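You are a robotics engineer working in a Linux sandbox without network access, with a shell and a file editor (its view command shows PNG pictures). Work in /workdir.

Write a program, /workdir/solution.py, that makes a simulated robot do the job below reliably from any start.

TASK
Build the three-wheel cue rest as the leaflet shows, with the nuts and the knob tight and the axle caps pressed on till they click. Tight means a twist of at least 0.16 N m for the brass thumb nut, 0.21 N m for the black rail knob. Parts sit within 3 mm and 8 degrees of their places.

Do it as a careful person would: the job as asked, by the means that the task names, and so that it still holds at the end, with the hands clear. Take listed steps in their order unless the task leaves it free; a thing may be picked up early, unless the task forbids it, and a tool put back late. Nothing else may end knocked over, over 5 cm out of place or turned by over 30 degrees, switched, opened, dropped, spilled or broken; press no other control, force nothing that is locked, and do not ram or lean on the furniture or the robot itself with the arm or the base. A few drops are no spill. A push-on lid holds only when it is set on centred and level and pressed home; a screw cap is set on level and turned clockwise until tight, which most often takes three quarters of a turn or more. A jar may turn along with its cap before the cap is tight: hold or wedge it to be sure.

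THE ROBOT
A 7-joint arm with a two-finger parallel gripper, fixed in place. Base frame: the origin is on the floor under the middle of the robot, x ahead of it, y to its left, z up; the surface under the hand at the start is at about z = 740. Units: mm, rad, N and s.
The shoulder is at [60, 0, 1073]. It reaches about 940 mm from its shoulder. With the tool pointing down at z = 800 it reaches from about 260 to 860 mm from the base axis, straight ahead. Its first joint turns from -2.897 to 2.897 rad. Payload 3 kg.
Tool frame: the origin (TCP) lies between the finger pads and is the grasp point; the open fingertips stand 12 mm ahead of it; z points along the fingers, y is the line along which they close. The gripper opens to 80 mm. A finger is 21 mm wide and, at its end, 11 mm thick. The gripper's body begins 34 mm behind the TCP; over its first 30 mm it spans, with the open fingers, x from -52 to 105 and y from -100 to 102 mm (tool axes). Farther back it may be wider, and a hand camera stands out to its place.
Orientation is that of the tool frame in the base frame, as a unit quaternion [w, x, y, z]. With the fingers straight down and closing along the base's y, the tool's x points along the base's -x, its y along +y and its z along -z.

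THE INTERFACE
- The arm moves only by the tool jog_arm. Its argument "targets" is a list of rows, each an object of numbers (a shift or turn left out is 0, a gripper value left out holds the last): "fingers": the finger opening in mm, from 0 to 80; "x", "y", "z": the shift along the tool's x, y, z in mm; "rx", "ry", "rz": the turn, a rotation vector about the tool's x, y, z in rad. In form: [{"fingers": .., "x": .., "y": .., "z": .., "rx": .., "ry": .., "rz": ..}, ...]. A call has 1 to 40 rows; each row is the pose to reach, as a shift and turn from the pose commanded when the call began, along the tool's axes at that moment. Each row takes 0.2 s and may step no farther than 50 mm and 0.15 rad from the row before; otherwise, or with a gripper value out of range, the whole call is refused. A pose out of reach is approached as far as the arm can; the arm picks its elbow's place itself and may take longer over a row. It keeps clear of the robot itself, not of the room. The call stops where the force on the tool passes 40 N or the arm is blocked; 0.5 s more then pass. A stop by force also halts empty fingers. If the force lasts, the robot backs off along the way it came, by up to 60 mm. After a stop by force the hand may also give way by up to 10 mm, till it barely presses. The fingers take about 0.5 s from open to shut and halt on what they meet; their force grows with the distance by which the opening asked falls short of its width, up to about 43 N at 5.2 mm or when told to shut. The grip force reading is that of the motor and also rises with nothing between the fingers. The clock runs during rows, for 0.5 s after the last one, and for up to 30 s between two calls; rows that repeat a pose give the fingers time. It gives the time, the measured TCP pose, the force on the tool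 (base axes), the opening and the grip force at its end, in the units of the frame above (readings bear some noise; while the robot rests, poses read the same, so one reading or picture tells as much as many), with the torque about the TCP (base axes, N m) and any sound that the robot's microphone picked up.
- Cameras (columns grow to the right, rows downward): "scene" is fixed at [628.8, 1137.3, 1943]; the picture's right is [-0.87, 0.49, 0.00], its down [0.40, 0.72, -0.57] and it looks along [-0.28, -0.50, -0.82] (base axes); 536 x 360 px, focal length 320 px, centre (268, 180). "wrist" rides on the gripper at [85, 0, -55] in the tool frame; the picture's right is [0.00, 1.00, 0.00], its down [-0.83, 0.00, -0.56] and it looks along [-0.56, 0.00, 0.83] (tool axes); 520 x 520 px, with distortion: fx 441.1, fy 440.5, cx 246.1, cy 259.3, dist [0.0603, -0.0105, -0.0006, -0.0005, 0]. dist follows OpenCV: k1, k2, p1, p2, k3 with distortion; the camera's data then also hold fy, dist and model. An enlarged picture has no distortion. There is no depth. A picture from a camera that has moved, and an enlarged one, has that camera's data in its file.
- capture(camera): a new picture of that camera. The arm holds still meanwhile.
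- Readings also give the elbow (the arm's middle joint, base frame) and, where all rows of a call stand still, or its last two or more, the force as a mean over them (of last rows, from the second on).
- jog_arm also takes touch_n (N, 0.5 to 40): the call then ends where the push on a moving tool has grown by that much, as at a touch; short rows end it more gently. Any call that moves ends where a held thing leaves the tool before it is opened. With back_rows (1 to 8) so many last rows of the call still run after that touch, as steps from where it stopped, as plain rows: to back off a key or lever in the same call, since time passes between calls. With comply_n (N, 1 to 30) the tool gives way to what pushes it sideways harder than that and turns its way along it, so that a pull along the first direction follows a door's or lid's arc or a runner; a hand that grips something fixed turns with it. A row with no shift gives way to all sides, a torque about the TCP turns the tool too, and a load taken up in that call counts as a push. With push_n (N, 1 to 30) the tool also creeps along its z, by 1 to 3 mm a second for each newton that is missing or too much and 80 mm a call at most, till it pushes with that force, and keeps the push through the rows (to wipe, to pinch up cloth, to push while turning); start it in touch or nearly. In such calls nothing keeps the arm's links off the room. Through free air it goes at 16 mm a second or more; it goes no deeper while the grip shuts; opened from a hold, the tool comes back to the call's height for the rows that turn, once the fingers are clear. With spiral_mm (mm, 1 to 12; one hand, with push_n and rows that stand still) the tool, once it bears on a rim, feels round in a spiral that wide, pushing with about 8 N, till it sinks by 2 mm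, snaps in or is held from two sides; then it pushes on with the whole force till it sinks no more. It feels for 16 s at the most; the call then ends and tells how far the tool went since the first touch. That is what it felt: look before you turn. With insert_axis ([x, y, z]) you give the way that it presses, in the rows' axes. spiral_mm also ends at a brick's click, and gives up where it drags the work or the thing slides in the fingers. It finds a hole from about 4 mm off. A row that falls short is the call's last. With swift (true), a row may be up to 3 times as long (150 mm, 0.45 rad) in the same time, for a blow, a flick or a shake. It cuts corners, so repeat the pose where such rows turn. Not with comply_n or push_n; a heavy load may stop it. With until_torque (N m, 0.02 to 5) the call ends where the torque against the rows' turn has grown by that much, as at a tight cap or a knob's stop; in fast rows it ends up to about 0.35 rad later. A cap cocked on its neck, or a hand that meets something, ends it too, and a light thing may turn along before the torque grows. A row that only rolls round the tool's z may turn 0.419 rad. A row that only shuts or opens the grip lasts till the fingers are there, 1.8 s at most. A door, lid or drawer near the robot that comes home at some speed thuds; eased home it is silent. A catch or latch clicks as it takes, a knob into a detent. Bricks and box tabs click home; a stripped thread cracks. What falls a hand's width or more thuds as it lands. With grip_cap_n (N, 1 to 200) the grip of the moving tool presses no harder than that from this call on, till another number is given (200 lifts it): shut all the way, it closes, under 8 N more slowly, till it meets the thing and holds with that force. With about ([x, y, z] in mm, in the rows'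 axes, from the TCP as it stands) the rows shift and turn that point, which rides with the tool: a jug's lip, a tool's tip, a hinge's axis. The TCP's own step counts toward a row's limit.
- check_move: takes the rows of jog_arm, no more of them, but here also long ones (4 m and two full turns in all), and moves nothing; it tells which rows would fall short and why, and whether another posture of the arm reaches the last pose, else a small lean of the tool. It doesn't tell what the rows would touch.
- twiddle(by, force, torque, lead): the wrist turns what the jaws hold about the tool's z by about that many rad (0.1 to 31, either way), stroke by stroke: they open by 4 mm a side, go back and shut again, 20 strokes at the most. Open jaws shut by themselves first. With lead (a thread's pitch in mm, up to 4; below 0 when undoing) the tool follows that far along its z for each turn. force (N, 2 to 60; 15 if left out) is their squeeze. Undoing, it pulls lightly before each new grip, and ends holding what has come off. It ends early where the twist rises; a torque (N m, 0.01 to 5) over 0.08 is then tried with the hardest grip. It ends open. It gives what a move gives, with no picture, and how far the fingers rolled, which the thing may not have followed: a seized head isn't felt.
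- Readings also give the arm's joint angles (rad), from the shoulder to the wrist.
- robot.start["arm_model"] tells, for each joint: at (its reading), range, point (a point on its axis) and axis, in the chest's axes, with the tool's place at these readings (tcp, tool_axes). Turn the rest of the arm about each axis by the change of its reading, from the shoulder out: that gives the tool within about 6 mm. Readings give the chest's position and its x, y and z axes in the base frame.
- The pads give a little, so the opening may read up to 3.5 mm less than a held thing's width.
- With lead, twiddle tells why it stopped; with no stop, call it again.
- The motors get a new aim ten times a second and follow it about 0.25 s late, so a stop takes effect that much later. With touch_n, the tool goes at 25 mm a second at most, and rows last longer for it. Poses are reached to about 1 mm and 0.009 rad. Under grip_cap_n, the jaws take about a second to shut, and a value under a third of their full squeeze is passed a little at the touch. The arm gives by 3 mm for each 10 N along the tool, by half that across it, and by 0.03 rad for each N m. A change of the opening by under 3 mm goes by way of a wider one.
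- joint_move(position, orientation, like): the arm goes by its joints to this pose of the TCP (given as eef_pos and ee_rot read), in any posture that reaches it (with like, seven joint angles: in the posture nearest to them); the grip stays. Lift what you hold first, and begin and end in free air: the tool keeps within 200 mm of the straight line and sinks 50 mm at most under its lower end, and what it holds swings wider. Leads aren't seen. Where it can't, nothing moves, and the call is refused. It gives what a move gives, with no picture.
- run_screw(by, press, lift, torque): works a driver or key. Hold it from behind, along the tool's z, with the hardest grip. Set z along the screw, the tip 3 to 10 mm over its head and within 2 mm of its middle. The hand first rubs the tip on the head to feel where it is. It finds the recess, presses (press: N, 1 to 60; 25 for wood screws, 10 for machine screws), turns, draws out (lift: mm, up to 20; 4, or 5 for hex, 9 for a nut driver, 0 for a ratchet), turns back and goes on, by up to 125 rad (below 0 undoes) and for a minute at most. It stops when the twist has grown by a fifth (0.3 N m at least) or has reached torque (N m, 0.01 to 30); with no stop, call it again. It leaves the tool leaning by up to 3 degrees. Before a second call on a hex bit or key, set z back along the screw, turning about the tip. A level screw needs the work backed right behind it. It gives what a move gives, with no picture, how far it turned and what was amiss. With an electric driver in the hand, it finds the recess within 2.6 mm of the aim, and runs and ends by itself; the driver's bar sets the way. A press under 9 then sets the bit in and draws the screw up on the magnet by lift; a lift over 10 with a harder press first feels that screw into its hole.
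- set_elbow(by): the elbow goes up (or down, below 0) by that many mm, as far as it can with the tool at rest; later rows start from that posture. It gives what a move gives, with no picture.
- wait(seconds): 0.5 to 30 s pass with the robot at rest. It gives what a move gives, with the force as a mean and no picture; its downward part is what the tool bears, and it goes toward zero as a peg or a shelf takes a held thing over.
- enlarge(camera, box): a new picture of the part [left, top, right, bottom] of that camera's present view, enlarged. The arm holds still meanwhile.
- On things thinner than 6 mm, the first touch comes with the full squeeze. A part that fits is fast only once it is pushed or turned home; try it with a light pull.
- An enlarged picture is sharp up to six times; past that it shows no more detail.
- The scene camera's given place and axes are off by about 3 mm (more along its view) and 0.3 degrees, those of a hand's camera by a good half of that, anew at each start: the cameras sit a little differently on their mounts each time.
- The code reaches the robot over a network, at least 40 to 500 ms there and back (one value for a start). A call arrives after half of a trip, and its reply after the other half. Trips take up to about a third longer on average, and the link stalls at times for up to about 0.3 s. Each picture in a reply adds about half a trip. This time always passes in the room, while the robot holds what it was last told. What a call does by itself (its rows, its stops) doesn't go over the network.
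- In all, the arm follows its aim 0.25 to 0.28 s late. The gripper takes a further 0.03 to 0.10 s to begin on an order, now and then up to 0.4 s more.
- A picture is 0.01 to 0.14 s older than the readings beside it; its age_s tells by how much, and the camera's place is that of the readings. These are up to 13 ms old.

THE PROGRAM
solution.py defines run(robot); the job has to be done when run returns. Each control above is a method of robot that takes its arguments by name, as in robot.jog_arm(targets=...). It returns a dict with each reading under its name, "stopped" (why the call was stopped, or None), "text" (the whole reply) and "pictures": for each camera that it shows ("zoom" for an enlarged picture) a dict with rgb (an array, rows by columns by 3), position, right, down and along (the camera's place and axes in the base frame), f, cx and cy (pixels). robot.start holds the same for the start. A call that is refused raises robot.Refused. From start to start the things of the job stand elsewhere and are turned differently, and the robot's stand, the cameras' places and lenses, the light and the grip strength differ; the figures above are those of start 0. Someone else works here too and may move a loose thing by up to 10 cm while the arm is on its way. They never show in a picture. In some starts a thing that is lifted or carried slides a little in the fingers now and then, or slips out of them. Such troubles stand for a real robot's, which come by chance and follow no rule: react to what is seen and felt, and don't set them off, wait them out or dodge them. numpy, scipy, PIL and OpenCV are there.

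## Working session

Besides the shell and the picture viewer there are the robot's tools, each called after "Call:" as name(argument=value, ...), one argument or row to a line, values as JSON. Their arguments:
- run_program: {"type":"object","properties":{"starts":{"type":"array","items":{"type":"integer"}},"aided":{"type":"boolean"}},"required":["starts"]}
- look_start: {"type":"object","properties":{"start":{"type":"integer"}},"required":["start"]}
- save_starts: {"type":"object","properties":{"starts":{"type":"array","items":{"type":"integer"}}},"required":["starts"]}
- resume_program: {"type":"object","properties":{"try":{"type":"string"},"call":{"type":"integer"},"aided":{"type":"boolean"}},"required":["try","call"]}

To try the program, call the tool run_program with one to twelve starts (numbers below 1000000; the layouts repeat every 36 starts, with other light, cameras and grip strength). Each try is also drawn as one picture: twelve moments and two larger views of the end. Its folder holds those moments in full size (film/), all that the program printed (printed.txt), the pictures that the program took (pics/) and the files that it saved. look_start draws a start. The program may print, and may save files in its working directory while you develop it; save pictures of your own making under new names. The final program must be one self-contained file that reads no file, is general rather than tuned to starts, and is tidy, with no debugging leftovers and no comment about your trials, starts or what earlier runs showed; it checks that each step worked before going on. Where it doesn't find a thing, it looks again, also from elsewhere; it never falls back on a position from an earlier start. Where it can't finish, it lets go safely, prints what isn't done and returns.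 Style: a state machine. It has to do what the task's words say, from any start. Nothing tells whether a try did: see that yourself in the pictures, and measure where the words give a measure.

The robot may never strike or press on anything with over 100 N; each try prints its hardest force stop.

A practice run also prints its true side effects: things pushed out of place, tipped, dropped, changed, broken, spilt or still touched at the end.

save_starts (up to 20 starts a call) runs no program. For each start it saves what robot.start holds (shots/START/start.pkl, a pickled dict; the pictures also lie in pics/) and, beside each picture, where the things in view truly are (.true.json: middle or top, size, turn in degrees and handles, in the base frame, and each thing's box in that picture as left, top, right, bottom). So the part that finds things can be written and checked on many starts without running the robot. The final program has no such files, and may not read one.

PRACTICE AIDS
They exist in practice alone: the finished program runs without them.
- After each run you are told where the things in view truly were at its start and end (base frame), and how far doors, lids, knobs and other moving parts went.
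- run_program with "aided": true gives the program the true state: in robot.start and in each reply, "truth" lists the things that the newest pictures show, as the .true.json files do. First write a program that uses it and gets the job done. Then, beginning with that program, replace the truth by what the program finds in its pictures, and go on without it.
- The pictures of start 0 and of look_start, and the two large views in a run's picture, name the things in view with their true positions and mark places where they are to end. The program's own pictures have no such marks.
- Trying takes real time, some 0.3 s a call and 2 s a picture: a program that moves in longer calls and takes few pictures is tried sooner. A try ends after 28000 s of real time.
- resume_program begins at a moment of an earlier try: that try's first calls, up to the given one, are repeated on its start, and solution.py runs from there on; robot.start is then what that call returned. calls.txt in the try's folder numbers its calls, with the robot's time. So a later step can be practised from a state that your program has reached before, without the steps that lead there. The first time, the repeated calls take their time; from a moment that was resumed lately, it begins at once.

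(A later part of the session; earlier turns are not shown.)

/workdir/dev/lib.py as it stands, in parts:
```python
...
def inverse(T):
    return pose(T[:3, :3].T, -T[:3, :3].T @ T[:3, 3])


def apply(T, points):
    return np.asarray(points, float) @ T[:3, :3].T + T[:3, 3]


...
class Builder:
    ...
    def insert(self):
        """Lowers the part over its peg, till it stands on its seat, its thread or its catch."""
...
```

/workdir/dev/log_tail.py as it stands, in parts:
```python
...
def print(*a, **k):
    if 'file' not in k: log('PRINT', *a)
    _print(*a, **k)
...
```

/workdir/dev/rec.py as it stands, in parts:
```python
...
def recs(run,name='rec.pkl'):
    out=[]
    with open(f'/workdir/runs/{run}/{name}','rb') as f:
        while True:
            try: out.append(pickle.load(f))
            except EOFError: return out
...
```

View /workdir/tmp/m.png

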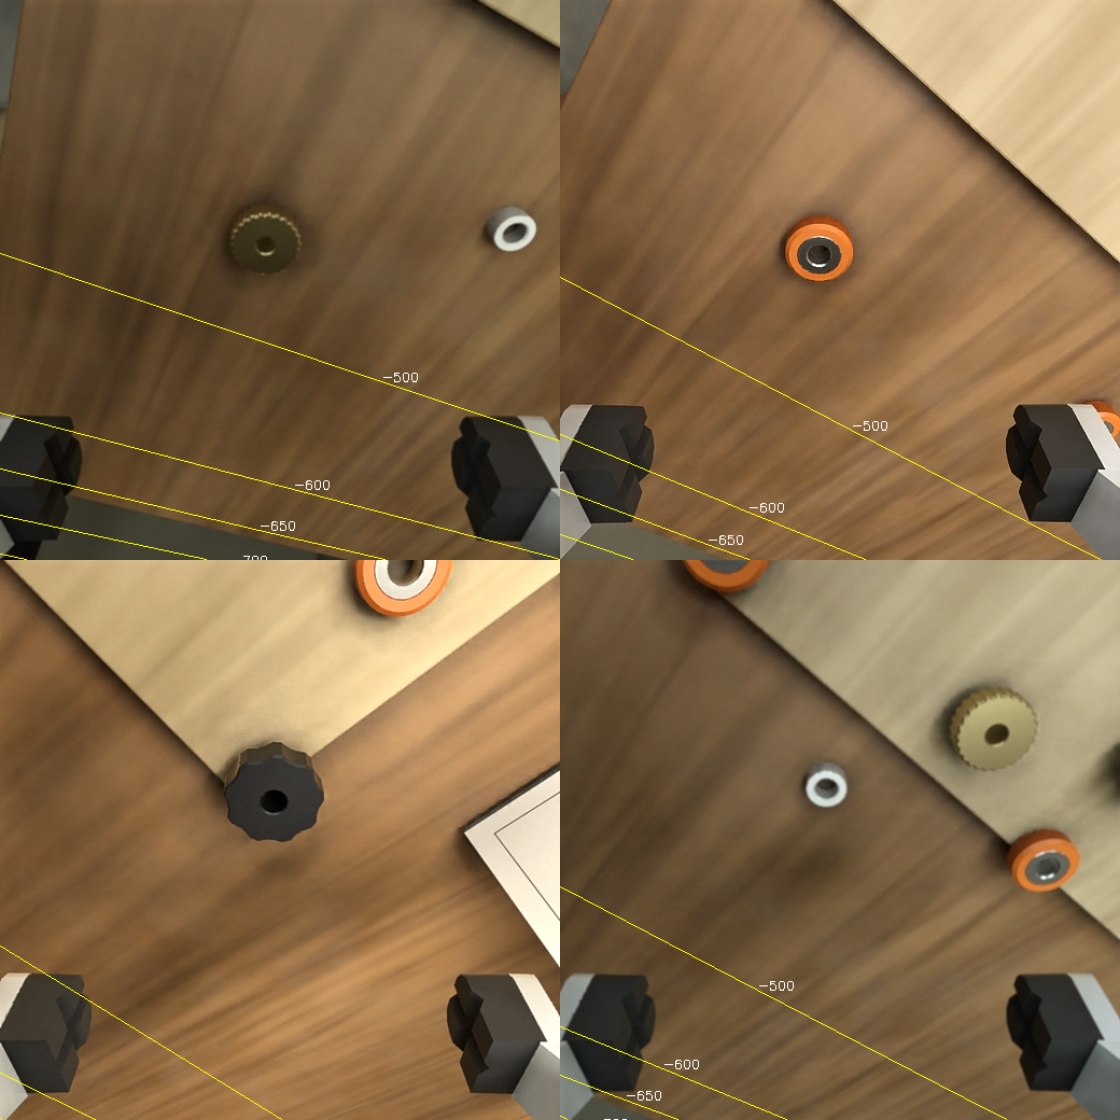

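```bash
cd /workdir && W=170 dev/lq 025_start83 290 470 | grep -v "locate \(axle\|spacer\|rail\|wheel\|thumb\|clamp\)" | head -70
```

```text
#300 on_peg [ 0.53 -0.22 -0.07 -0. -0. 0. ] ag [0.57 0.61] truth d [-0.09 -0.76 0.08] tilt 0
#308 on_peg [ 0.79 -0.57 -0.09 0.01 0. 0. ] ag [0.62 0.58] truth d [ 0.32 -0.21 -0.41] tilt 0
#317 locate washer [594.84 350.88 758.01] tilt 0 ag [0.6 0.69] spot [-1.09 4.11] truth d [ 0.16 -0.88 -0.01] tilt 0
#317 grasp w 20 32 yaw 0.73 lean 0.00 held [ 0. -0. 9.2] [-0. -0.] r 640
#327 in_hand [-0.52 0.33 9.27] moved [-0.02 0.33 0.12] axis [-0. 0.] ag [0.66] w 18.8 truth d [-0.31 -0.43 -0.55] tilt 0
#332 XDROP moving from [11.78 94.55] now [([24.0, 84.0, 3.0], 14), ([2.0, 159.0, -5.0], 42), ([-81.0, -1.0, 11.0], 0)]
#333 PRINT washer: test drop
#333 RECOVER 4 washer hitches 1 q [ 0.46 0.75 -0.1 1.61 0.1 0.78 -0.99] elbow z 1245.5
#344 on_peg [-0.46 0.09 -1.31 -0. -0. 0. ] ag [0.22 0.18] truth d [-16.57 15.49 -6.75] tilt 14
#348 on_peg [-0.56 -0.27 -1.23 -0.01 0. 0. ] ag [0.24 0.17 0.21] truth d [-16.57 15.41 -6.83] tilt 14
#348 SEARCH 4 washer hitches 2
#354 {'wheel': 3, 'clamp bar': 1, 'rail knob': 1, 'thumb nut': 4, 'axle cap': 3, 'spacer': 3} [-0.43 -1.11 -1.93] 0.9983253875030673 [ 0.08 0.57 -0.05]
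#354 COMB 4 washer hitches 2
#358 guess 0.31 [ -83. -118. 7.] tilt 27 truth d [ 1.55 117.51 4.32] tilt 0
#359 guess 0.43 [-110. -36. 8.] tilt 72 truth d [29.2 35.84 3.34] tilt 0
#360 guess 0.47 [-112. 41. 8.] tilt 108 truth d [ 31.24 -41.91 2.82] tilt 0
#361 guess 0.45 [-112. 70. 8.] tilt 72 truth d [ 31.43 -70.17 3.23] tilt 0
#362 guess 0.29 [ -42. -124. 8.] tilt 78 truth d [-38.7 123.18 2.89] tilt 0
#363 guess 0.34 [-15. -19. 8.] tilt 91 truth d [-65.88 18.26 3.04] tilt 0
#364 guess 0.36 [-15. 17. 8.] tilt 82 truth d [-65.52 -17.63 2.93] tilt 0
#367 guess 0.32 [59. -9. 8.] tilt 83 truth d [-35.64 92.52 -5.22] tilt 14
#368 guess 0.42 [33. 33. 8.] tilt 88 truth d [-9.49 50.95 -4.59] tilt 14
#369 guess 0.61 [24. 84. 7.] tilt 15 truth d [-0.26 0.37 -4.29] tilt 14
#370 guess 0.52 [109. -70. 8.] tilt 96 truth d [-86. 153.65 -4.85] tilt 14
#371 guess 0.48 [110. -57. 8.] tilt 94 truth d [-87. 141.08 -4.93] tilt 14
#372 guess 0.44 [94. 59. 8.] tilt 77 truth d [-70.12 25.22 -4.63] tilt 14
#373 guess 0.39 [93. 64. 8.] tilt 77 truth d [-69.85 19.69 -4.9 ] tilt 14
#381 locate washer [684.2 274.34 764.6 ] tilt 14 ag [0.51 0.61] spot [ 0.06 -0.71] truth d [-0.2 -0.34 -0.6 ] tilt 14
#381 grasp w 20 28 yaw 2.16 lean 0.00 held [6.5 0. 9.8] [-0.24 0. ] r 678
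#391 in_hand [ 6.21 0.27 10.15] moved [0.19 0.27 0.19] axis [-0.24 -0. ] ag [0.63] w 18.5 truth d [-0.06 0.17 -0.25] tilt 14
#397 in_hand [ 6.22 0.35 10.15] moved [0.01 0.08 0. ] axis [-0.24 -0. ] ag [0.64] w 18.5 truth d [-0.05 -0.94 -0.18] tilt 1
#401 height 2.94 xy [ 0.5 -0.16] F [-1.5 -1. 1.3]
#412 on_peg [ 0.48 -0.02 0.2 0. -0. -0. ] ag [0.57 0.6 ] truth d [ 0.01 -0.25 -0.27] tilt 0
#420 on_peg [ 0.64 -0.21 -0.01 -0. -0. -0. ] ag [0.64 0.53] truth d [-0.28 -0.82 -0.54] tilt 0
#429 locate washer [617.96 54.28 753.78] tilt 58 ag [0.21 0.19] spot [1.82 3.23] truth d [-37.96 134.72 18.22] tilt 0
#437 locate washer [627.14 21.85 756.68] tilt 29 ag [0.18 0.2 ] spot [4.63 1.92]
#445 locate washer [572.65 69.29 752.28] tilt 57 ag [0.22 0.18] spot [1.68 2.05] truth d [ 7.35 119.71 19.72] tilt 0
#453 locate washer [534.29 30.94 746.01] tilt 12 ag [0.25 0.3 ] spot [-0.65 0.07] truth d [ 45.71 158.06 25.99] tilt 0
#461 locate washer [759.37 -22.46 754.11] tilt 10 ag [0.27 0.26] spot [0.9 1.72] truth d [-179.37 211.46 17.89] tilt 0
#469 locate washer [829.02 -22.29 743.66] tilt 29 ag [0.26 0.21] spot [-0.39 -0.87] truth d [-128.02 281.29 28.34] tilt 0
```

```bash
cd /workdir && W=150 dev/lq 025_start85 835 960 | grep -v "locate \(axle\|washer\|rail\|wheel\|thumb\|clamp\)" | head -50; echo; W=150 dev/lq 025_start82 958 1040 | grep -v "locate \(axle\|washer\|rail\|spacer\|thumb\|clamp\)" | head -40
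```

```text
#835 XDROP moving from [116.81 -53.33] now [([184.0, -150.0, -17.0], 0), ([-103.0, -383.0, -17.0], 0), ([105.0, -47.0, 18.0], 0)]
#836 PRINT spacer: test drop
#836 RECOVER 9 spacer hitches 1 q [ 0.73 0.62 0.2 1.89 -0.26 0.57 0.32] elbow z 1284.1
#839 SEARCH 9 spacer hitches 1
#845 {'wheel': 3, 'clamp bar': 2, 'rail knob': 1, 'axle cap': 3, 'spacer': 2} [-0.03 -1.5 2.73] 0.9984331829300029 [-0.11 -0.46 0.1 ]
#845 COMB 9 spacer hitches 1
#849 guess 0.35 [-138. -7. 9.] tilt 14 truth d [ 291.72 -238.6 -26.09] tilt 0
#850 guess 0.31 [-74. 76. 7.] tilt 20 truth d [ 306.19 -341.9 -24.47] tilt 0
#851 guess 0.21 [-67. 83. 8.] tilt 86 truth d [ 306.84 -352.07 -25.24] tilt 0
#852 guess 0.29 [ -4. 155. 7.] tilt 10 truth d [ 312.9 -447.71 -24.16] tilt 0
#853 guess 0.39 [-108. -56. 8.] tilt 75 truth d [ 236.67 -225.5 -24.93] tilt 0
#854 guess 0.29 [-66. -9. 8.] tilt 88 truth d [ 240.05 -287.9 -25.04] tilt 0
#855 guess 0.34 [15. 26. 8.] tilt 91 truth d [ 208.23 -370.15 -25.07] tilt 0
#856 guess 0.28 [44. 59. 8.] tilt 90 truth d [ 211.37 -414.58 -25.04] tilt 0
#857 guess 0.28 [ -35. -131. 8.] tilt 88 truth d [ 132.06 -224.41 -24.93] tilt 0
#858 guess 0.27 [ 14. -23. 8.] tilt 87 truth d [ 174.54 -335.46 -25.27] tilt 0
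#859 guess 0.44 [88. -9. 8.] tilt 75 truth d [ 132.18 -397.91 -24.86] tilt 0
#860 guess 0.47 [115. 61. 8.] tilt 102 truth d [ 163.36 -466.2 -24.67] tilt 0
#861 guess 0.61 [ -19. -133. 12.] tilt 16 truth d [ 118.64 -234.66 -29.09] tilt 0
#863 guess 0.58 [108. -47. 9.] tilt 17 truth d [-2.17 -1.34 8.7 ] tilt 0
#864 guess 0.43 [96. -0. 8.] tilt 75 truth d [ 132.59 -409.92 -24.81] tilt 0
#872 locate spacer [453.17 384.02 755.02] tilt 22 ag [0.2 0.42] spot [-1.81 1.63] truth d [ 116.83 -233.02 -11.02] tilt 0
#876 locate spacer [452.77 384.6 754.26] tilt 28 ag [0.17 0.4 0.25] spot [-1.42 1.05] truth d [ 117.23 -233.6 -10.26] tilt 0
#885 locate spacer [605.59 517.77 743.99] tilt 0 ag [0.61 0.62] spot [-0.97 -1.77] truth d [0.41 0.23 0.01] tilt 0
#885 grasp w 15 23 yaw 2.64 lean 0.75 held [-7.72 0. 10.91] [0.68 0. ] r 751
#896 in_hand [-7.96 0.09 11.61] moved [0.46 0.09 0.59] axis [ 0.67 -0.01] ag [0.55] w 14.0 truth d [-0.25 1.06 0.29] tilt 0
#896 LAY_DOWN 9 spacer hitches 1
#899 {'touch_n': 3} ['r 3: touch'] [-0.4, 0.6, 0.4] 14.0
#910 locate spacer [524.19 426.07 753. ] tilt 0 ag [0.53 0.55] spot [-0.13 0.84] truth d [0.81 0.93 0. ] tilt 0
#910 grasp w 15 27 yaw 0.83 lean 0.00 held [ 0. -0. 9.6] [0. 0.] r 630
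#921 in_hand [0.06 0.05 9.75] moved [0.18 0.05 0.34] axis [-0.01 0. ] ag [0.55] w 13.9 truth d [0.57 0.68 0.81] tilt 0
#927 in_hand [0.01 0.11 9.79] moved [-0.05 0.06 0.05] axis [-0. 0.] ag [0.54] w 14.1 truth d [0.42 0.46 0.17] tilt 1
#931 height 1.43 xy [-0.39 0.27] F [2. 0.2 0.1]
#942 on_peg [ 0.37 -0.17 -0.16 -0. -0. -0. ] ag [0.61 0.5 ] truth d [0.61 1.43 0.27] tilt 0
#951 locate spacer [569.37 150.31 744. ] tilt 0 ag [0.57 0.62] spot [-2.01 -0.91] truth d [0.63 0.69 0. ] tilt 0
#951 grasp w 15 27 yaw 0.76 lean 0.00 held [0. 0. 9.6] [-0. 0.] r 531
#960 in_hand [-0.73 0.07 9.61] moved [-0.04 0.07 0.1 ] axis [-0.01 0. ] ag [0.53] w 13.8 truth d [0.21 0.12 0.02] tilt 0

#958 XDROP moving from [ 50.13 -87.85] now [([41.0, -78.0, 32.0], 0), ([-99.0, -387.0, -16.0], 0), ([-110.0, -250.0, -7.0], 0)]
#959 PRINT wheel: test drop
#959 RECOVER 12 wheel hitches 1 q [ 0.36 0.33 0.43 2.42 -0.33 0.43 -0.5 ] elbow z 1343.9
#962 SEARCH 12 wheel hitches 1
#968 {'wheel': 2, 'clamp bar': 1, 'rail knob': 1, 'axle cap': 3} [1.08 0.1 0.21] 0.9995193138018972 [-0.56 0.26 0.07]
#968 COMB 12 wheel hitches 1
#972 guess 0.38 [-158. 6. 8.] tilt 69 truth d [198.83 82.56 24.13] tilt 0
#975 guess 0.22 [ -6. 155. 9.] tilt 94 truth d [ 197.76 -130.62 23.19] tilt 0
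#976 guess 0.37 [-108. -49. 8.] tilt 75 truth d [124.61 85.77 24.45] tilt 0
#977 guess 0.29 [-62. 16. 8.] tilt 95 truth d [139.07 7.15 24.15] tilt 0
#979 guess 0.29 [51. 51. 8.] tilt 92 truth d [ 84.36 -97.79 24.23] tilt 0
#980 guess 0.21 [-70. -78. 9.] tilt 79 truth d [77.68 78.94 23.34] tilt 0
#981 guess 0.33 [ 27. -63. 8.] tilt 89 truth d [20.21 -0.29 24.16] tilt 0
#982 guess 0.24 [19. 2. 8.] tilt 82 truth d [ 72.03 -40.61 23.99] tilt 0
#983 guess 0.32 [104. 65. 9.] tilt 76 truth d [ 56.29 -144.87 23.29] tilt 0
#985 guess 0.25 [ 45. -89. 8.] tilt 79 truth d [-11.06 5.03 24.13] tilt 0
#986 guess 0.38 [104. -72. 8.] tilt 97 truth d [-40.88 -48.54 23.98] tilt 0
#987 guess 0.39 [147. 15. 8.] tilt 67 truth d [ -9.66 -140.4 23.91] tilt 0
#1004 locate wheel [434.85 133.99 754.02] tilt 0 ag [0.58 0.62] spot [-0.49 1.71] truth d [ 0.15 0.01 -0.02] tilt 0
#1004 grasp w 26 38 yaw 0.44 lean 0.15 held [-0.17 0. 9.8 ] [ 0.15 -0. ] r 399
#1013 in_hand [ 0.68 -0.09 9.64] moved [ 0.17 -0.09 0. ] axis [ 0.15 -0. ] ag [0.6] w 24.6 truth d [ 0.04 -0.31 0.36] tilt 0
#1019 in_hand [ 0.71 -0.11 9.61] moved [ 0.03 -0.01 -0.03] axis [0.15 0. ] ag [0.61] w 24.6 truth d [ 0.04 -0.3 -0.04] tilt 1
#1023 height 16.25 xy [ 0.54 -0.41] F [-0.8 0.2 1.2]
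#1024 height 0.35 xy [ 0.04 -0.21] F [-0.3 0.3 0.2]
#1035 on_peg [-0.22 0.77 0.48 -0.01 0. -0. ] ag [0.63 0.64] truth d [ 0.52 -0.84 -0.05] tilt 0
```

```bash
cd /workdir && export OMP_NUM_THREADS=1 OPENBLAS_NUM_THREADS=1; python3 - <<'E'
import sys; sys.path.insert(0,'dev')
from rec import *
for s in recs('025_start85','state.pkl'):
    if 835<s['call']<890: print(s['call'],[(n[:3],apply(inverse(s['frame']),T[:3,3]).round().tolist()) for n,T in s['loose'] if n=='spacer'])
print()
for s in recs('025_start83','state.pkl'):
    if s['call']<430: print(s['call'],[(n[:3],apply(inverse(s['frame']),T[:3,3]).round().tolist()) for n,T in s['loose'] if 100<apply(inverse(s['frame']),T[:3,3])[1]<200])
E
dev/lg 025_start85 864 886 | cut -c1-120; dev/lg 025_start85 960 2000 | grep "guess 0.[5-9]\|SEARCH\|COMB\|locate spacer.*ag \[0.[3-9]" | cut -c1-130 | head -50; grep XDROP runs/025_start83/log.txt | cut -c1-200
```

```text
839 [('spa', [183.0, -150.0, -17.0]), ('spa', [-103.0, -382.0, -9.0])]
864 [('spa', [184.0, -150.0, -17.0]), ('spa', [-103.0, -382.0, -9.0]), ('spa', [-19.0, -133.0, 12.0]), ('spa', [108.0, -47.0, 9.0]), ('spa', [115.0, 61.0, 8.0])]
876 [('spa', [184.0, -150.0, -17.0]), ('spa', [-103.0, -382.0, -9.0])]

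47 [('sli', [-139.0, 163.0, -9.0]), ('was', [-66.0, 161.0, -9.0]), ('was', [-5.0, 161.0, -9.0]), ('was', [56.0, 161.0, -9.0])]
88 [('was', [-66.0, 161.0, -9.0]), ('was', [-5.0, 161.0, -9.0]), ('was', [56.0, 161.0, -9.0])]
141 [('was', [-68.0, 163.0, -9.0]), ('was', [-5.0, 161.0, -9.0]), ('was', [54.0, 163.0, -9.0]), ('sli', [5.0, 139.0, -9.0]), ('sli', [4.0, 126.0, 9.0])]
144 [('was', [-68.0, 163.0, -9.0]), ('was', [-5.0, 161.0, -9.0]), ('was', [54.0, 163.0, -9.0]), ('sli', [5.0, 139.0, -9.0]), ('sli', [4.0, 126.0, 9.0])]
152 [('was', [-68.0, 163.0, -9.0]), ('was', [-5.0, 161.0, -9.0]), ('was', [54.0, 163.0, -9.0]), ('sli', [5.0, 139.0, -9.0]), ('sli', [4.0, 126.0, 9.0])]
192 [('was', [-68.0, 165.0, -9.0]), ('was', [-5.0, 162.0, -9.0]), ('was', [55.0, 165.0, -9.0])]
259 [('was', [-67.0, 165.0, -9.0]), ('was', [-4.0, 162.0, -9.0]), ('was', [56.0, 165.0, -9.0])]
300 [('was', [-68.0, 165.0, -9.0]), ('spa', [-4.0, 162.0, -9.0])]
308 [('was', [-68.0, 165.0, -9.0]), ('spa', [-4.0, 162.0, -9.0])]
373 [('thu', [-0.0, 162.0, -9.0])]
412 []
420 []
429 []
#864 guess 0.43 [96. -0. 8.] tilt 75 truth d [ 132.59 -409.92 -24.81] tilt 0
#864 CHOOSE 9 spacer hitches 1 q [ 0.79 0.48 0.42 1.44 -0.4 1.67 -0.46] elbow z 1319.4
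#864 INSPECT 9 spacer hitches 1
#872 locate spacer [453.17 384.02 755.02] tilt 22 ag [0.2 0.42] spot [-1.81 1.63] truth d [ 116.83 -233.02 -11.02] tilt 
#872 locate axle cap [454.46 382.07 756.56] tilt 158 ag [0.48 0.41] spot [-3.11 3.59] truth d [ -41.46 -148.07 -11.56] t
#872 likeness spacer 0.26 shade [-0.27 0.41]
#872 likeness axle cap 0.12 shade [-0.3 0.34]
#876 locate wheel [453.78 382.31 753.99] tilt 0 ag [0.29 0.61 0.5 ] spot [-2.42 3.34] truth d [0.22 0.69 0.01] tilt 0
#876 locate rail knob [453.99 382.36 749.5 ] tilt 180 ag [0.27 0.33 0.35] spot [-2.63 3.29] truth d [181.01 58.64 8.5 ] 
#876 locate spacer [452.77 384.6 754.26] tilt 28 ag [0.17 0.4 0.25] spot [-1.42 1.05] truth d [ 117.23 -233.6 -10.26] ti
#876 locate axle cap [453.72 383.89 755.84] tilt 151 ag [0.33 0.49 0.25] spot [-2.36 1.77] truth d [ -40.72 -149.89 -10.
#876 likeness rail knob -0.00 shade [-0.38 -0.35 -0.26]
#876 likeness spacer 0.22 shade [-0.29 0.41 -0.2 ]
#876 likeness axle cap 0.00 shade [-0.32 0.38 -0.2 ]
#876 CHOOSE 9 spacer hitches 1 q [ 0.04 0.43 0.72 2.19 -0.46 0.68 -2.39] elbow z 1333.4
#876 INSPECT 9 spacer hitches 1
#885 locate spacer [605.59 517.77 743.99] tilt 0 ag [0.61 0.62] spot [-0.97 -1.77] truth d [0.41 0.23 0.01] tilt 0
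#885 locate axle cap [605.65 517.87 742.09] tilt 179 ag [0.67 0.7 ] spot [-1.03 -1.87] truth d [ 117.35 -173.87 2.91] ti
#885 likeness spacer 0.61 shade [0.7 0.58]
#885 likeness axle cap 0.38 shade [0.41 0.29]
#885 PICK 9 spacer hitches 1
#885 grasp w 15 23 yaw 2.64 lean 0.75 held [-7.72 0. 10.91] [0.68 0. ] r 751
#1007 SEARCH 11 spacer hitches 0
#1050 SEARCH 11 spacer hitches 1
#1068 COMB 11 spacer hitches 2
#1082 guess 0.65 [96. -2. 8.] tilt 102 truth d [-76.17 -38.59 6.19] tilt 0
#1084 guess 0.60 [ -18. -133. 12.] tilt 16 truth d [-89.08 134.96 1.8 ] tilt 0
#1086 guess 0.60 [107. -47. 9.] tilt 15 truth d [-1.64 -1.05 8.97] tilt 0
#1144 SEARCH 11 spacer hitches 2
#1187 SEARCH 11 spacer hitches 3
#1205 COMB 11 spacer hitches 4
#1220 guess 0.51 [101. 62. 8.] tilt 80 truth d [-34.27 -86.76 5.93] tilt 0
#1221 guess 0.62 [ -19. -133. 12.] tilt 19 truth d [-88.05 135.14 2.36] tilt 0
#1223 guess 0.59 [109. -48. 8.] tilt 19 truth d [-3.5 -1.68 10.22] tilt 0
#1232 locate spacer [456.24 383.29 754.18] tilt 29 ag [0.38 0.27] spot [-5.18 2.57] truth d [-93.24 137.71 20.82] tilt 0
#1261 SEARCH 11 spacer hitches 4
#1303 SEARCH 11 spacer hitches 5
#1321 COMB 11 spacer hitches 6
#1335 guess 0.67 [97. -1. 8.] tilt 102 truth d [-75.57 -39.41 6.2 ] tilt 0
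#1337 guess 0.59 [ -18. -133. 12.] tilt 16 truth d [-89.24 134.84 1.94] tilt 0
#1339 guess 0.60 [107. -47. 9.] tilt 15 truth d [-1.72 -0.99 9.01] tilt 0
#1377 locate spacer [409.48 226. 746.86] tilt 72 ag [0.31 0.22] spot [2.42 7.29] truth d [-46.48 295. 28.14] tilt 0
#1393 SEARCH 11 spacer hitches 6
#1435 SEARCH 11 spacer hitches 7
#1453 COMB 11 spacer hitches 8
#1469 guess 0.62 [ -19. -133. 12.] tilt 19 truth d [-88.07 135.23 2.49] tilt 0
#1471 guess 0.57 [109. -48. 8.] tilt 19 truth d [-3.54 -1.44 9.93] tilt 0
#1493 locate spacer [405.48 229.01 747.56] tilt 73 ag [0.34 0.23] spot [6.75 3.04] truth d [-42.48 291.99 27.44] tilt 0
#1509 SEARCH 11 spacer hitches 8
#1543 locate spacer [405.05 228.86 749.54] tilt 73 ag [0.33 0.34] spot [7.02 4.16] truth d [-42.05 292.14 25.46] tilt 0
#1551 SEARCH 11 spacer hitches 9
#1569 COMB 11 spacer hitches 10
#1583 guess 0.67 [96. -0. 8.] tilt 102 truth d [-74.72 -39.96 6.15] tilt 0
#1585 guess 0.60 [ -18. -134. 12.] tilt 16 truth d [-89.1 134.97 1.89] tilt 0
#1587 guess 0.60 [107. -47. 9.] tilt 15 truth d [-1.53 -0.9 8.94] tilt 0
#1612 locate spacer [456.4 383.56 754.02] tilt 29 ag [0.38 0.27] spot [-4.29 2.48] truth d [-93.4 137.44 20.98] tilt 0
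#1625 locate spacer [407.18 229.1 744.05] tilt 73 ag [0.34 0.31] spot [4.71 2.9 ] truth d [-44.18 291.9 30.95] tilt 0
#1641 SEARCH 11 spacer hitches 10
#1683 SEARCH 11 spacer hitches 11
#1701 COMB 11 spacer hitches 12
#1717 guess 0.62 [ -19. -133. 12.] tilt 19 truth d [-88.03 135.14 2.46] tilt 0
#1719 guess 0.58 [109. -48. 8.] tilt 19 truth d [-3.5 -1.61 9.85] tilt 0
#1757 SEARCH 11 spacer hitches 12
#1791 locate spacer [408.55 227.47 744.84] tilt 73 ag [0.33 0.39] spot [3.36 5.34] truth d [-45.55 293.53 30.16] tilt 0
#1799 SEARCH 11 spacer hitches 13
#1817 COMB 11 spacer hitches 14
#1831 guess 0.65 [96. -2. 8.] tilt 102 truth d [-75.78 -38.8 6.19] tilt 0
#1833 guess 0.59 [ -18. -134. 12.] tilt 16 truth d [-89. 135.09 2.31] tilt 0
#1835 guess 0.60 [107. -47. 9.] tilt 15 truth d [-1.37 -0.96 8.8 ] tilt 0
#1844 locate spacer [449.17 571.12 782.53] tilt 90 ag [0.46 0.1 ] spot [-10.39 -11.31] truth d [-86.17 -50.12 -7.53] tilt 0
#1860 locate spacer [455.95 383.07 754.77] tilt 24 ag [0.38 0.27] spot [-3.96 2.84] truth d [-92.95 137.93 20.23] tilt 0
#1889 SEARCH 11 spacer hitches 14
  440   212 #112     XDROP moving from [-10.57 132.64] now [([-59.0, 0.0, 17.0], 0), ([5.0, 135.0, 12.0], 9), ([-30.0, 358.0, 4.0], 11)]
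 1874   722 #332     XDROP moving from [11.78 94.55] now [([24.0, 84.0, 3.0], 14), ([2.0, 159.0, -5.0], 42), ([-81.0, -1.0, 11.0], 0)]
```

```bash
cd /workdir && cat src/30_view.py; cat tmp/mos.py
```

```text
# ---------------------------------------------------------------- pictures and edge fitting

class Mount:
    """The hand camera's place on the tool: as the robot gives it, and the error in that."""

    def __init__(self, given):
        self.given, self.error, self.scale = given, np.eye(4), 1.0

    @property
    def true(self):
        return self.given @ self.error


def camera_pose(picture):
    axes = np.array([picture["right"], picture["down"], picture["along"]], float).T
    return pose(Rotation.from_matrix(axes).as_matrix(), picture["position"])


class View:
    """A picture without distortion, with its camera and its edges."""

    def __init__(self, picture, mount, opening):
        self.rgb, self.mount, self.opening = np.asarray(picture["rgb"]), mount, opening
        self.given = camera_pose(picture)
        self.focal, self.centre = picture["f"], np.array([picture["cx"], picture["cy"]], float)
        self.size = np.array(self.rgb.shape[1::-1])
        smooth = cv2.GaussianBlur(np.log(self.rgb.astype(np.float32) + 20), (0, 0), 1.1)
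        gx, gy = (cv2.Sobel(smooth, cv2.CV_32F, *d, scale=1 / 8) for d in ((1, 0), (0, 1)))
        self.tensor = np.dstack([(a * b).mean(2) for a, b in ((gx, gx), (gx, gy), (gy, gy))])
        self.faint = 0.008 + 2 * float(np.sqrt(np.median(self.tensor[..., 0] + self.tensor[..., 2])))

    @property
    def camera(self):
        return self.given @ self.mount.error

    @property
    def tool(self):
        return self.given @ inverse(self.mount.given)

    @property
    def f(self):
        return self.focal * self.mount.scale

    def project(self, points):
        q = apply(inverse(self.camera), points)
        return q[..., :2] / np.maximum(q[..., 2:], 1.0) * self.f + self.centre

    def rays(self, pixels):
        q = (np.asarray(pixels, float) - self.centre) / self.f
        return unit(np.concatenate([q, np.ones_like(q[..., :1])], -1)) @ self.camera[:3, :3].T

    def on_plane(self, pixels, z):
        eye, d = self.camera[:3, 3], self.rays(pixels)
        return eye + d * ((z - eye[2]) / np.minimum(d[..., 2:], -1e-3))

    def homography(self, origin):
        """Takes (column, line) of the level grid of 1 mm that starts at origin to pixels."""
        K = np.array([[self.f, 0, self.centre[0]], [0, self.f, self.centre[1]], [0, 0, 1]])
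        return K @ (inverse(self.camera) @ origin)[:3, [1, 0, 3]]

    def from_grid(self, image, origin):
        return cv2.warpPerspective(image, self.homography(origin), tuple(self.size))

    def to_grid(self, image, origin, size):
        return cv2.warpPerspective(image, self.homography(origin), (int(size[1]), int(size[0])),
                                   flags=cv2.INTER_LINEAR | cv2.WARP_INVERSE_MAP)

    def shows(self, pixels, border=2):
        return ((pixels > border) & (pixels < self.size - 1 - border)).all(-1)

    def clarity(self, J, nx, ny, strict=3.0):
        """How clear (0 to 1) an edge with this normal is where the gradients' products are J."""
        across = J[..., 0] * nx * nx + 2 * J[..., 1] * nx * ny + J[..., 2] * ny * ny
        e = np.sqrt(np.maximum(across - strict * (J[..., 0] + J[..., 2] - across), 0))
        return e / (e + self.faint)


class Outline:
    """The visible edge points of a shape at a pose, as one view shows them."""

    def __init__(self, view, shape, T, hidden=None):
        self.view = view
        in_camera = inverse(view.camera) @ T
        rows = shape.edges(inverse(in_camera)[:3, 3])
        q = apply(in_camera, rows[:, :3])
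        along = rows[:, 3:6] @ in_camera[:3, :3].T
        flat = q[:, :2] / q[:, 2:]
        run = along[:, :2] - flat * along[:, 2:]
        pixels = flat * view.f + view.centre
        keep = view.shows(pixels) & (np.linalg.norm(run, axis=1) > 0.25)
        if hidden:
            keep &= ~hidden(view, apply(T, rows[:, :3]))
        self.local, self.slack, self.q, self.pixels = rows[keep, :3], rows[keep, 6], q[keep], pixels[keep]
        self.length = np.minimum(np.linalg.norm(run[keep], axis=1), 1)
        self.normals = unit(run[keep, ::-1] * [-1, 1])
        self.outward = (self.normals * flat[keep]).sum(1)
        self.planes = np.c_[self.normals, -self.outward]
        self.pixel = self.q[:, 2] / view.f
        planes = self.planes @ in_camera[:3, :3]
        self.jacobian = np.c_[planes, np.cross(self.local, planes)]

    def strengths(self, steps):
        """How clear an edge there is so many pixels off each point, along its normal."""
        pixels = self.pixels[:, None] + self.normals[:, None] * steps[..., None]
        J = cv2.remap(self.view.tensor, pixels.astype(np.float32), None, cv2.INTER_LINEAR)
        return self.view.clarity(J, self.normals[:, :1], self.normals[:, 1:])

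    def match(self, reach):
        """For each point: how far off (mm) the likeliest edge lies, its trust and the spread."""
        spread = np.sqrt(reach ** 2 + self.slack ** 2 + (0.6 * self.pixel) ** 2)
        if not len(spread):
            return spread, spread, spread
        half = int(2.5 * (spread / self.pixel).max()) + 2
        steps = np.arange(-half, half + 1.0)
        e = self.strengths(steps)
        before, here, after = e[:, :-2], e[:, 1:-1], e[:, 2:]
        off = (steps[1:-1] + 0.5 * (after - before) / np.maximum(2 * here - before - after, 1e-6))
        off *= self.pixel[:, None]
        trust = ((here > before) & (here >= after)) * here ** 2 * np.exp(-0.5 * (off / spread[:, None]) ** 2)
        best = np.arange(len(e)), trust.argmax(1)
        return np.where(trust[best] > 0, off[best], 0.0), trust[best], spread


def blank(view, things):
    """Wipes the edges of these things, each a shape and its pose, out of the view."""
    keep = np.ones(view.tensor.shape[:2], np.uint8)
    for shape, T in things:
        o = Outline(view, shape, T)
        runs, widths = o.normals[:, ::-1] * [-2, 2] / o.pixel[:, None], (1 + 2 * o.slack) / o.pixel + 2
        for pixel, run, width in zip(o.pixels, runs, widths):
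            cv2.line(keep, *np.round([pixel - run, pixel + run]).astype(int), 0, int(width))
    view.tensor *= keep[..., None]
    return view


def normal_equations(jacobian, off, trust, spread):
    weight = trust / spread ** 2
    return jacobian.T @ (jacobian * weight[:, None]), jacobian.T @ (weight * off)


def fit(shape, T, views, reaches, hidden=None, prior=None):
    """Draws the shape's pose onto the edges in the views. A prior is a function of the pose
    that gives further equations (jacobian, misses), each scaled to a spread of one."""
    for reach in reaches:
        A, b = np.diag([1, 1, 1, 100, 100, 100]) / (2 * reach + 0.5) ** 2, np.zeros(6)
        for view in views:
            outline = Outline(view, shape, T, hidden)
            dA, db = normal_equations(outline.jacobian, *outline.match(reach))
            A, b = A + dA / 4, b + db / 4
        if prior:
            jacobian, misses = prior(T)
            A, b = A + jacobian.T @ jacobian, b + jacobian.T @ misses
        T = nudged(T, np.linalg.solve(A, b))
    return T


def agreement(shape, T, views, hidden=None, reach=0.15):
    """The share of the shape's edges that each view bears out."""
    shares = []
    for view in views:
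        outline = Outline(view, shape, T, hidden)
        shares.append((outline.match(reach)[1] * outline.length).sum() / (outline.length.sum() + 8))
    return np.array(shares)


def calibrate(mount, shape, T, views, reaches, prior):
    """Fits the shape's pose together with the error of the camera's mount and lens."""
    stiffness = 1 / np.array([2, 2, 3.5, 0.004, 0.004, 0.004, 0.002]) ** 2
    for reach in reaches:
        jacobian, misses = prior(T)
        A = block_diag(jacobian.T @ jacobian, np.diag(stiffness))
        b = np.r_[jacobian.T @ misses,
                  -stiffness * np.r_[mount.error[:3, 3], turn_vector(mount.error[:3, :3]), mount.scale - 1]]
        for view in views:
            o = Outline(view, shape, T)
            jacobian = np.c_[o.jacobian, -o.planes, -np.cross(o.q, o.planes), o.outward * o.q[:, 2]]
            dA, db = normal_equations(jacobian, *o.match(reach))
            A, b = A + dA / 4, b + db / 4
        step = np.linalg.solve(A, b)
        T, mount.error = nudged(T, step[:6]), nudged(mount.error, step[6:12])
        mount.scale += step[12]
    return T


import sys; sys.path.insert(0,'/workdir/dev')
from rec import *
run=sys.argv[1]; pf=pic_files(run); ims=[]
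for c in sys.argv[2:]:
    c=int(c); c=min(pf,key=lambda k:abs(k-c))
    im=cv2.resize(cv2.imread(pf[c]),(400,400)); im=np.clip(im*1.25,0,255).astype(np.uint8); cv2.putText(im,str(c),(5,20),0,.7,(0,0,255),2); ims.append(im)
while len(ims)%4 and len(ims)>4: ims.append(ims[0]*0)
cv2.imwrite('/workdir/tmp/m.png',np.vstack([np.hstack(ims[i:i+4]) for i in range(0,len(ims),4)]))
```

```bash
cd /workdir && for s in 89 80 86 72; do d=runs/025_start$s; echo "== $d $(grep END $d/log.txt | cut -c14-)"; grep -h "PRINT\|SEARCH\|COMB\|DRAG\|Traceback\|TAKE_NUT\|CENTRE" $d/log.txt | awk '{$1="";$2=""; printf "%s|", substr($0,3,22)}' | cut -c1-1300; echo; done; grep XDROP runs/025_start89/log.txt | cut -c13-200
```

```text
== runs/025_start89 2540 END 20 hitches [0, 0, 2, 0, 0, 12, 0, 0, 1, 0, 0, 1, 1, 0, 0, 0, 1, 0, 1, 1] cpu 2130
#141 PRINT slide arm: |#144 SEARCH 2 slide ar|#150 COMB 2 slide arm |#320 PRINT washer: tes|#336 SEARCH 5 washer h|#342 COMB 5 washer hit|#422 SEARCH 5 washer h|#488 SEARCH 5 washer h|#506 COMB 5 washer hit|#619 SEARCH 5 washer h|#686 SEARCH 5 washer h|#704 COMB 5 washer hit|#784 SEARCH 5 washer h|#850 SEARCH 5 washer h|#868 COMB 5 washer hit|#979 SEARCH 5 washer h|#1045 SEARCH 5 washer |#1063 COMB 5 washer hi|#1181 SEARCH 5 washer |#1264 SEARCH 5 washer |#1282 COMB 5 washer hi|#1373 CENTRE 2 slide a|#1628 PRINT thumb nut:|#1632 SEARCH 8 thumb n|#1847 PRINT spacer: te|#1850 SEARCH 11 spacer|#1917 PRINT wheel: tes|#1920 SEARCH 12 wheel |#1926 COMB 12 wheel hi|#2141 PRINT axle cap: |#2144 SEARCH 16 axle c|#2150 COMB 16 axle cap|#2256 DRAG 18 clamp ba|#2333 PRINT rail knob:|#2336 SEARCH 19 rail k|#2342 COMB 19 rail kno|#2540 PRINT The cue re|

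== runs/025_start80 1793 END 20 hitches [0, 3, 0, 0, 3, 0, 3, 1, 2, 0, 0, 2, 0, 1, 0, 1, 0, 0, 2, 0] cpu 1232
#103 PRINT slide arm: |#107 SEARCH 1 slide ar|#114 COMB 1 slide arm |#319 PRINT washer: tes|#335 SEARCH 4 washer h|#341 COMB 4 washer hit|#384 PRINT washer: the|#514 PRINT thumb nut: |#529 SEARCH 6 thumb nu|#535 COMB 6 thumb nut |#562 DRAG 6 thumb nut |#562 PRINT thumb nut: |#812 SEARCH 8 thumb nu|#839 SEARCH 8 thumb nu|#857 COMB 8 thumb nut |#1101 PRINT spacer: te|#1104 SEARCH 11 spacer|#1127 PRINT spacer: th|#1236 PRINT wheel: tes|#1239 SEARCH 13 wheel |#1245 COMB 13 wheel hi|#1365 PRINT axle cap: |#1369 SEARCH 15 axle c|#1375 COMB 15 axle cap|#1547 DRAG 18 clamp ba|#1580 PRINT clamp bar:|#1584 SEARCH 18 clamp |#1590 COMB 18 clamp ba|#1793 PRINT The cue re|

== runs/025_start86 1769 END 20 hitches [0, 0, 1, 0, 0, 1, 0, 3, 1, 0, 1, 0, 1, 1, 0, 0, 1, 2, 4, 0] cpu 840
#146 PRINT slide arm: |#149 SEARCH 2 slide ar|#310 PRINT washer: tes|#314 SEARCH 5 washer h|#320 COMB 5 washer hit|#535 PRINT thumb nut: |#538 SEARCH 7 thumb nu|#544 COMB 7 thumb nut |#914 PRINT spacer: tes|#918 SEARCH 10 spacer |#1027 PRINT wheel: tes|#1031 SEARCH 12 wheel |#1037 COMB 12 wheel hi|#1281 PRINT axle cap: |#1284 SEARCH 16 axle c|#1290 COMB 16 axle cap|#1365 SEARCH 17 axle c|#1470 PRINT clamp bar:|#1485 SEARCH 18 clamp |#1491 COMB 18 clamp ba|#1519 SEARCH 18 clamp |#1537 COMB 18 clamp ba|#1769 PRINT The cue re|

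== runs/025_start72 1636 END 20 hitches [3, 0, 1, 0, 0, 1, 0, 1, 2, 2, 0, 0, 0, 0, 1, 0, 0, 1, 1, 1] cpu 919
#59 PRINT slide arm: s|#63 SEARCH 0 slide arm|#94 PRINT slide arm: t|#97 SEARCH 0 slide arm|#103 COMB 0 slide arm |#118 DRAG 0 slide arm |#118 PRINT slide arm: |#394 PRINT washer: tes|#398 SEARCH 5 washer h|#404 COMB 5 washer hit|#610 PRINT thumb nut: |#614 SEARCH 7 thumb nu|#750 PRINT thumb nut: |#754 SEARCH 8 thumb nu|#759 PRINT thumb nut: |#890 PRINT spacer: tes|#893 SEARCH 9 spacer h|#899 COMB 9 spacer hit|#1166 PRINT wheel: tes|#1169 SEARCH 14 wheel |#1175 COMB 14 wheel hi|#1338 PRINT axle cap: |#1342 SEARCH 17 axle c|#1407 PRINT clamp bar:|#1411 SEARCH 18 clamp |#1636 PRINT The cue re|

#140     XDROP moving from [ 34.61 103.59] now [([29.0, 51.0, 17.0], 0), ([-58.0, 0.0, 17.0], 0), ([27.0, 120.0, 13.0], 11)]
#319     XDROP moving from [ 34.9  -43.83] now [([41.0, 69.0, 11.0], 0), ([37.0, -52.0, 11.0], 180), ([-80.0, -0.0, 11.0], 0)]
#1627     XDROP still from [ 101.78 -276.52] now [([-80.0, 0.0, 19.0], 0), ([102.0, -276.0, -5.0], 0), ([40.0, 69.0, 19.0], 0)]
#1846     XDROP moving from [ -20.12 -267.87] now [([-18.0, -242.0, -8.0], 0), ([15.0, 25.0, 14.0], 0)]
#1916     XDROP moving from [  9.12 -96.25] now [([49.0, -342.0, -7.0], 0), ([-2.0, -76.0, 5.0], 0), ([-108.0, -333.0, -7.0], 0)]
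#2140     XDROP moving from [-46.88 -86.21] now [([-28.0, 0.0, 34.0], 0)]
#2332     XDROP moving from [  61.13 -223.93] now []
```

```bash
cd /workdir && dev/lg 025_start89 336 1320 | grep "guess 0.[5-9]\|guess.*\[ *3[0-9]. *-[45][0-9]\|COMB\|locate washer.*ag \[0.[4-9]\|PICK" | cut -c1-110 | head -50; python3 tmp/mos.py 025_start89 $(dev/lg 025_start89 342 365 | grep "guess.*\[ *[234][0-9]. *-[456][0-9]" | head -1 | cut -d' ' -f1 | tr -d '#') 344 338 341
```

```text
#342 COMB 5 washer hitches 2
#355 guess 0.62 [ 37. -53. 9.] tilt 5 truth d [-1.05 0.48 2.31] tilt 180
#356 guess 0.52 [93. 0. 8.] tilt 101 truth d [ -3.53 -76.65 2.74] tilt 180
#357 guess 0.51 [93. 4. 8.] tilt 79 truth d [ -0.8 -79.5 2.89] tilt 180
#360 guess 0.51 [108. -70. 8.] tilt 84 truth d [-63.47 -36.89 3.11] tilt 180
#361 guess 0.57 [179. 6. 7.] tilt 67 truth d [-142.73 -52.91 3.82] tilt 0
#422 locate washer [665.77 423.11 757.3 ] tilt 66 ag [0.44 0.07] spot [ 9.28 -10.24] truth d [-269.77 96.89 14
#506 COMB 5 washer hitches 4
#520 guess 0.62 [ 38. -53. 8.] tilt 10 truth d [-1.15 0.36 2.65] tilt 180
#522 guess 0.55 [92. 61. 8.] tilt 74 truth d [-41.78 -30.57 3.36] tilt 0
#526 guess 0.68 [177. -3. 7.] tilt 63 truth d [ -64.77 -133.43 3.59] tilt 180
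#534 locate washer [461.99 667.83 746.44] tilt 61 ag [0.66 0.19] spot [ -1.23 -14.41] truth d [-148.99 -59.83 
#538 locate washer [451.88 658.32 771.13] tilt 61 ag [0.41 0.23 0.07] spot [ 8.88 -4.89] truth d [-138.88 -50.
#608 locate washer [430.25 696.92 747.59] tilt 57 ag [0.6 0.13] spot [-11.4 -11.33] truth d [-117.25 -88.92 24
#616 locate washer [413.43 712.22 747.66] tilt 58 ag [0.57 0.25] spot [-10.15 -11.08] truth d [-100.43 -104.22
#704 COMB 5 washer hitches 6
#714 guess 0.55 [32. 34. 8.] tilt 88 truth d [-19.05 31.04 2.8 ] tilt 0
#717 guess 0.62 [ 37. -53. 9.] tilt 5 truth d [-1.26 0.51 2.34] tilt 180
#718 guess 0.50 [93. 5. 8.] tilt 78 truth d [ -0.11 -80.11 2.66] tilt 180
#719 guess 0.57 [94. 14. 8.] tilt 81 truth d [-77.38 1.8 2.53] tilt 0
#722 guess 0.52 [108. -70. 8.] tilt 96 truth d [-64.22 -37.32 3.11] tilt 180
#723 guess 0.51 [179. 1. 7.] tilt 67 truth d [ -63.62 -137.31 3.92] tilt 180
#868 COMB 5 washer hitches 8
#882 guess 0.63 [ 38. -53. 8.] tilt 10 truth d [-1.46 0.35 2.52] tilt 180
#888 guess 0.67 [177. -7. 7.] tilt 63 truth d [ -68.03 -130.55 3.48] tilt 180
#896 locate washer [463.08 664.28 749.63] tilt 61 ag [0.62 0.2 ] spot [ 0.95 -13.73] truth d [ -67.08 -144.28 
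#935 locate washer [389.16 733.91 749.15] tilt 58 ag [0.57 0.2 ] spot [-7.82 -9.45] truth d [ -76.16 -125.91 2
#1063 COMB 5 washer hitches 10
#1073 guess 0.57 [33. 36. 8.] tilt 87 truth d [-18.37 28.79 2.76] tilt 0
#1076 guess 0.62 [ 37. -53. 8.] tilt 5 truth d [-1.32 0.52 2.52] tilt 180
#1077 guess 0.58 [94. 0. 8.] tilt 99 truth d [ -4. -76.67 2.78] tilt 180
#1078 guess 0.58 [94. 10. 8.] tilt 81 truth d [-80.08 4.38 2.87] tilt 0
#1081 guess 0.51 [110. -70. 8.] tilt 84 truth d [-65.09 -38.15 3.21] tilt 180
#1082 guess 0.60 [179. -7. 7.] tilt 66 truth d [ -69.15 -131.72 3.82] tilt 180
#1107 locate washer [458.55 659.56 762.52] tilt 61 ag [0.54 0.3 0.08] spot [ 6.6 -7.84] truth d [ -62.55 -139.
#1132 locate washer [429.04 697.83 747.83] tilt 58 ag [0.58 0.14] spot [-10.91 -11.54] truth d [-116.04 -89.83
#1220 locate washer [388.25 737.9 746.17] tilt 58 ag [0.57 0.22] spot [ -6.9 -13.44] truth d [ -75.25 -129.9 2
#1282 COMB 5 washer hitches 12
#1296 guess 0.62 [ 38. -53. 9.] tilt 10 truth d [-1.43 0.32 2.45] tilt 180
#1302 guess 0.69 [177. 9. 7.] tilt 63 truth d [-139.37 -53.78 3.59] tilt 0
#1310 locate washer [457.48 672.97 745.75] tilt 61 ag [0.62 0.16] spot [ -5.11 -11.19] truth d [-144.48 -64.97
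#1314 locate washer [441.52 665.13 774.58] tilt 61 ag [0.52 0.32 0.05] spot [10.85 -3.35] truth d [-128.52 -57
```

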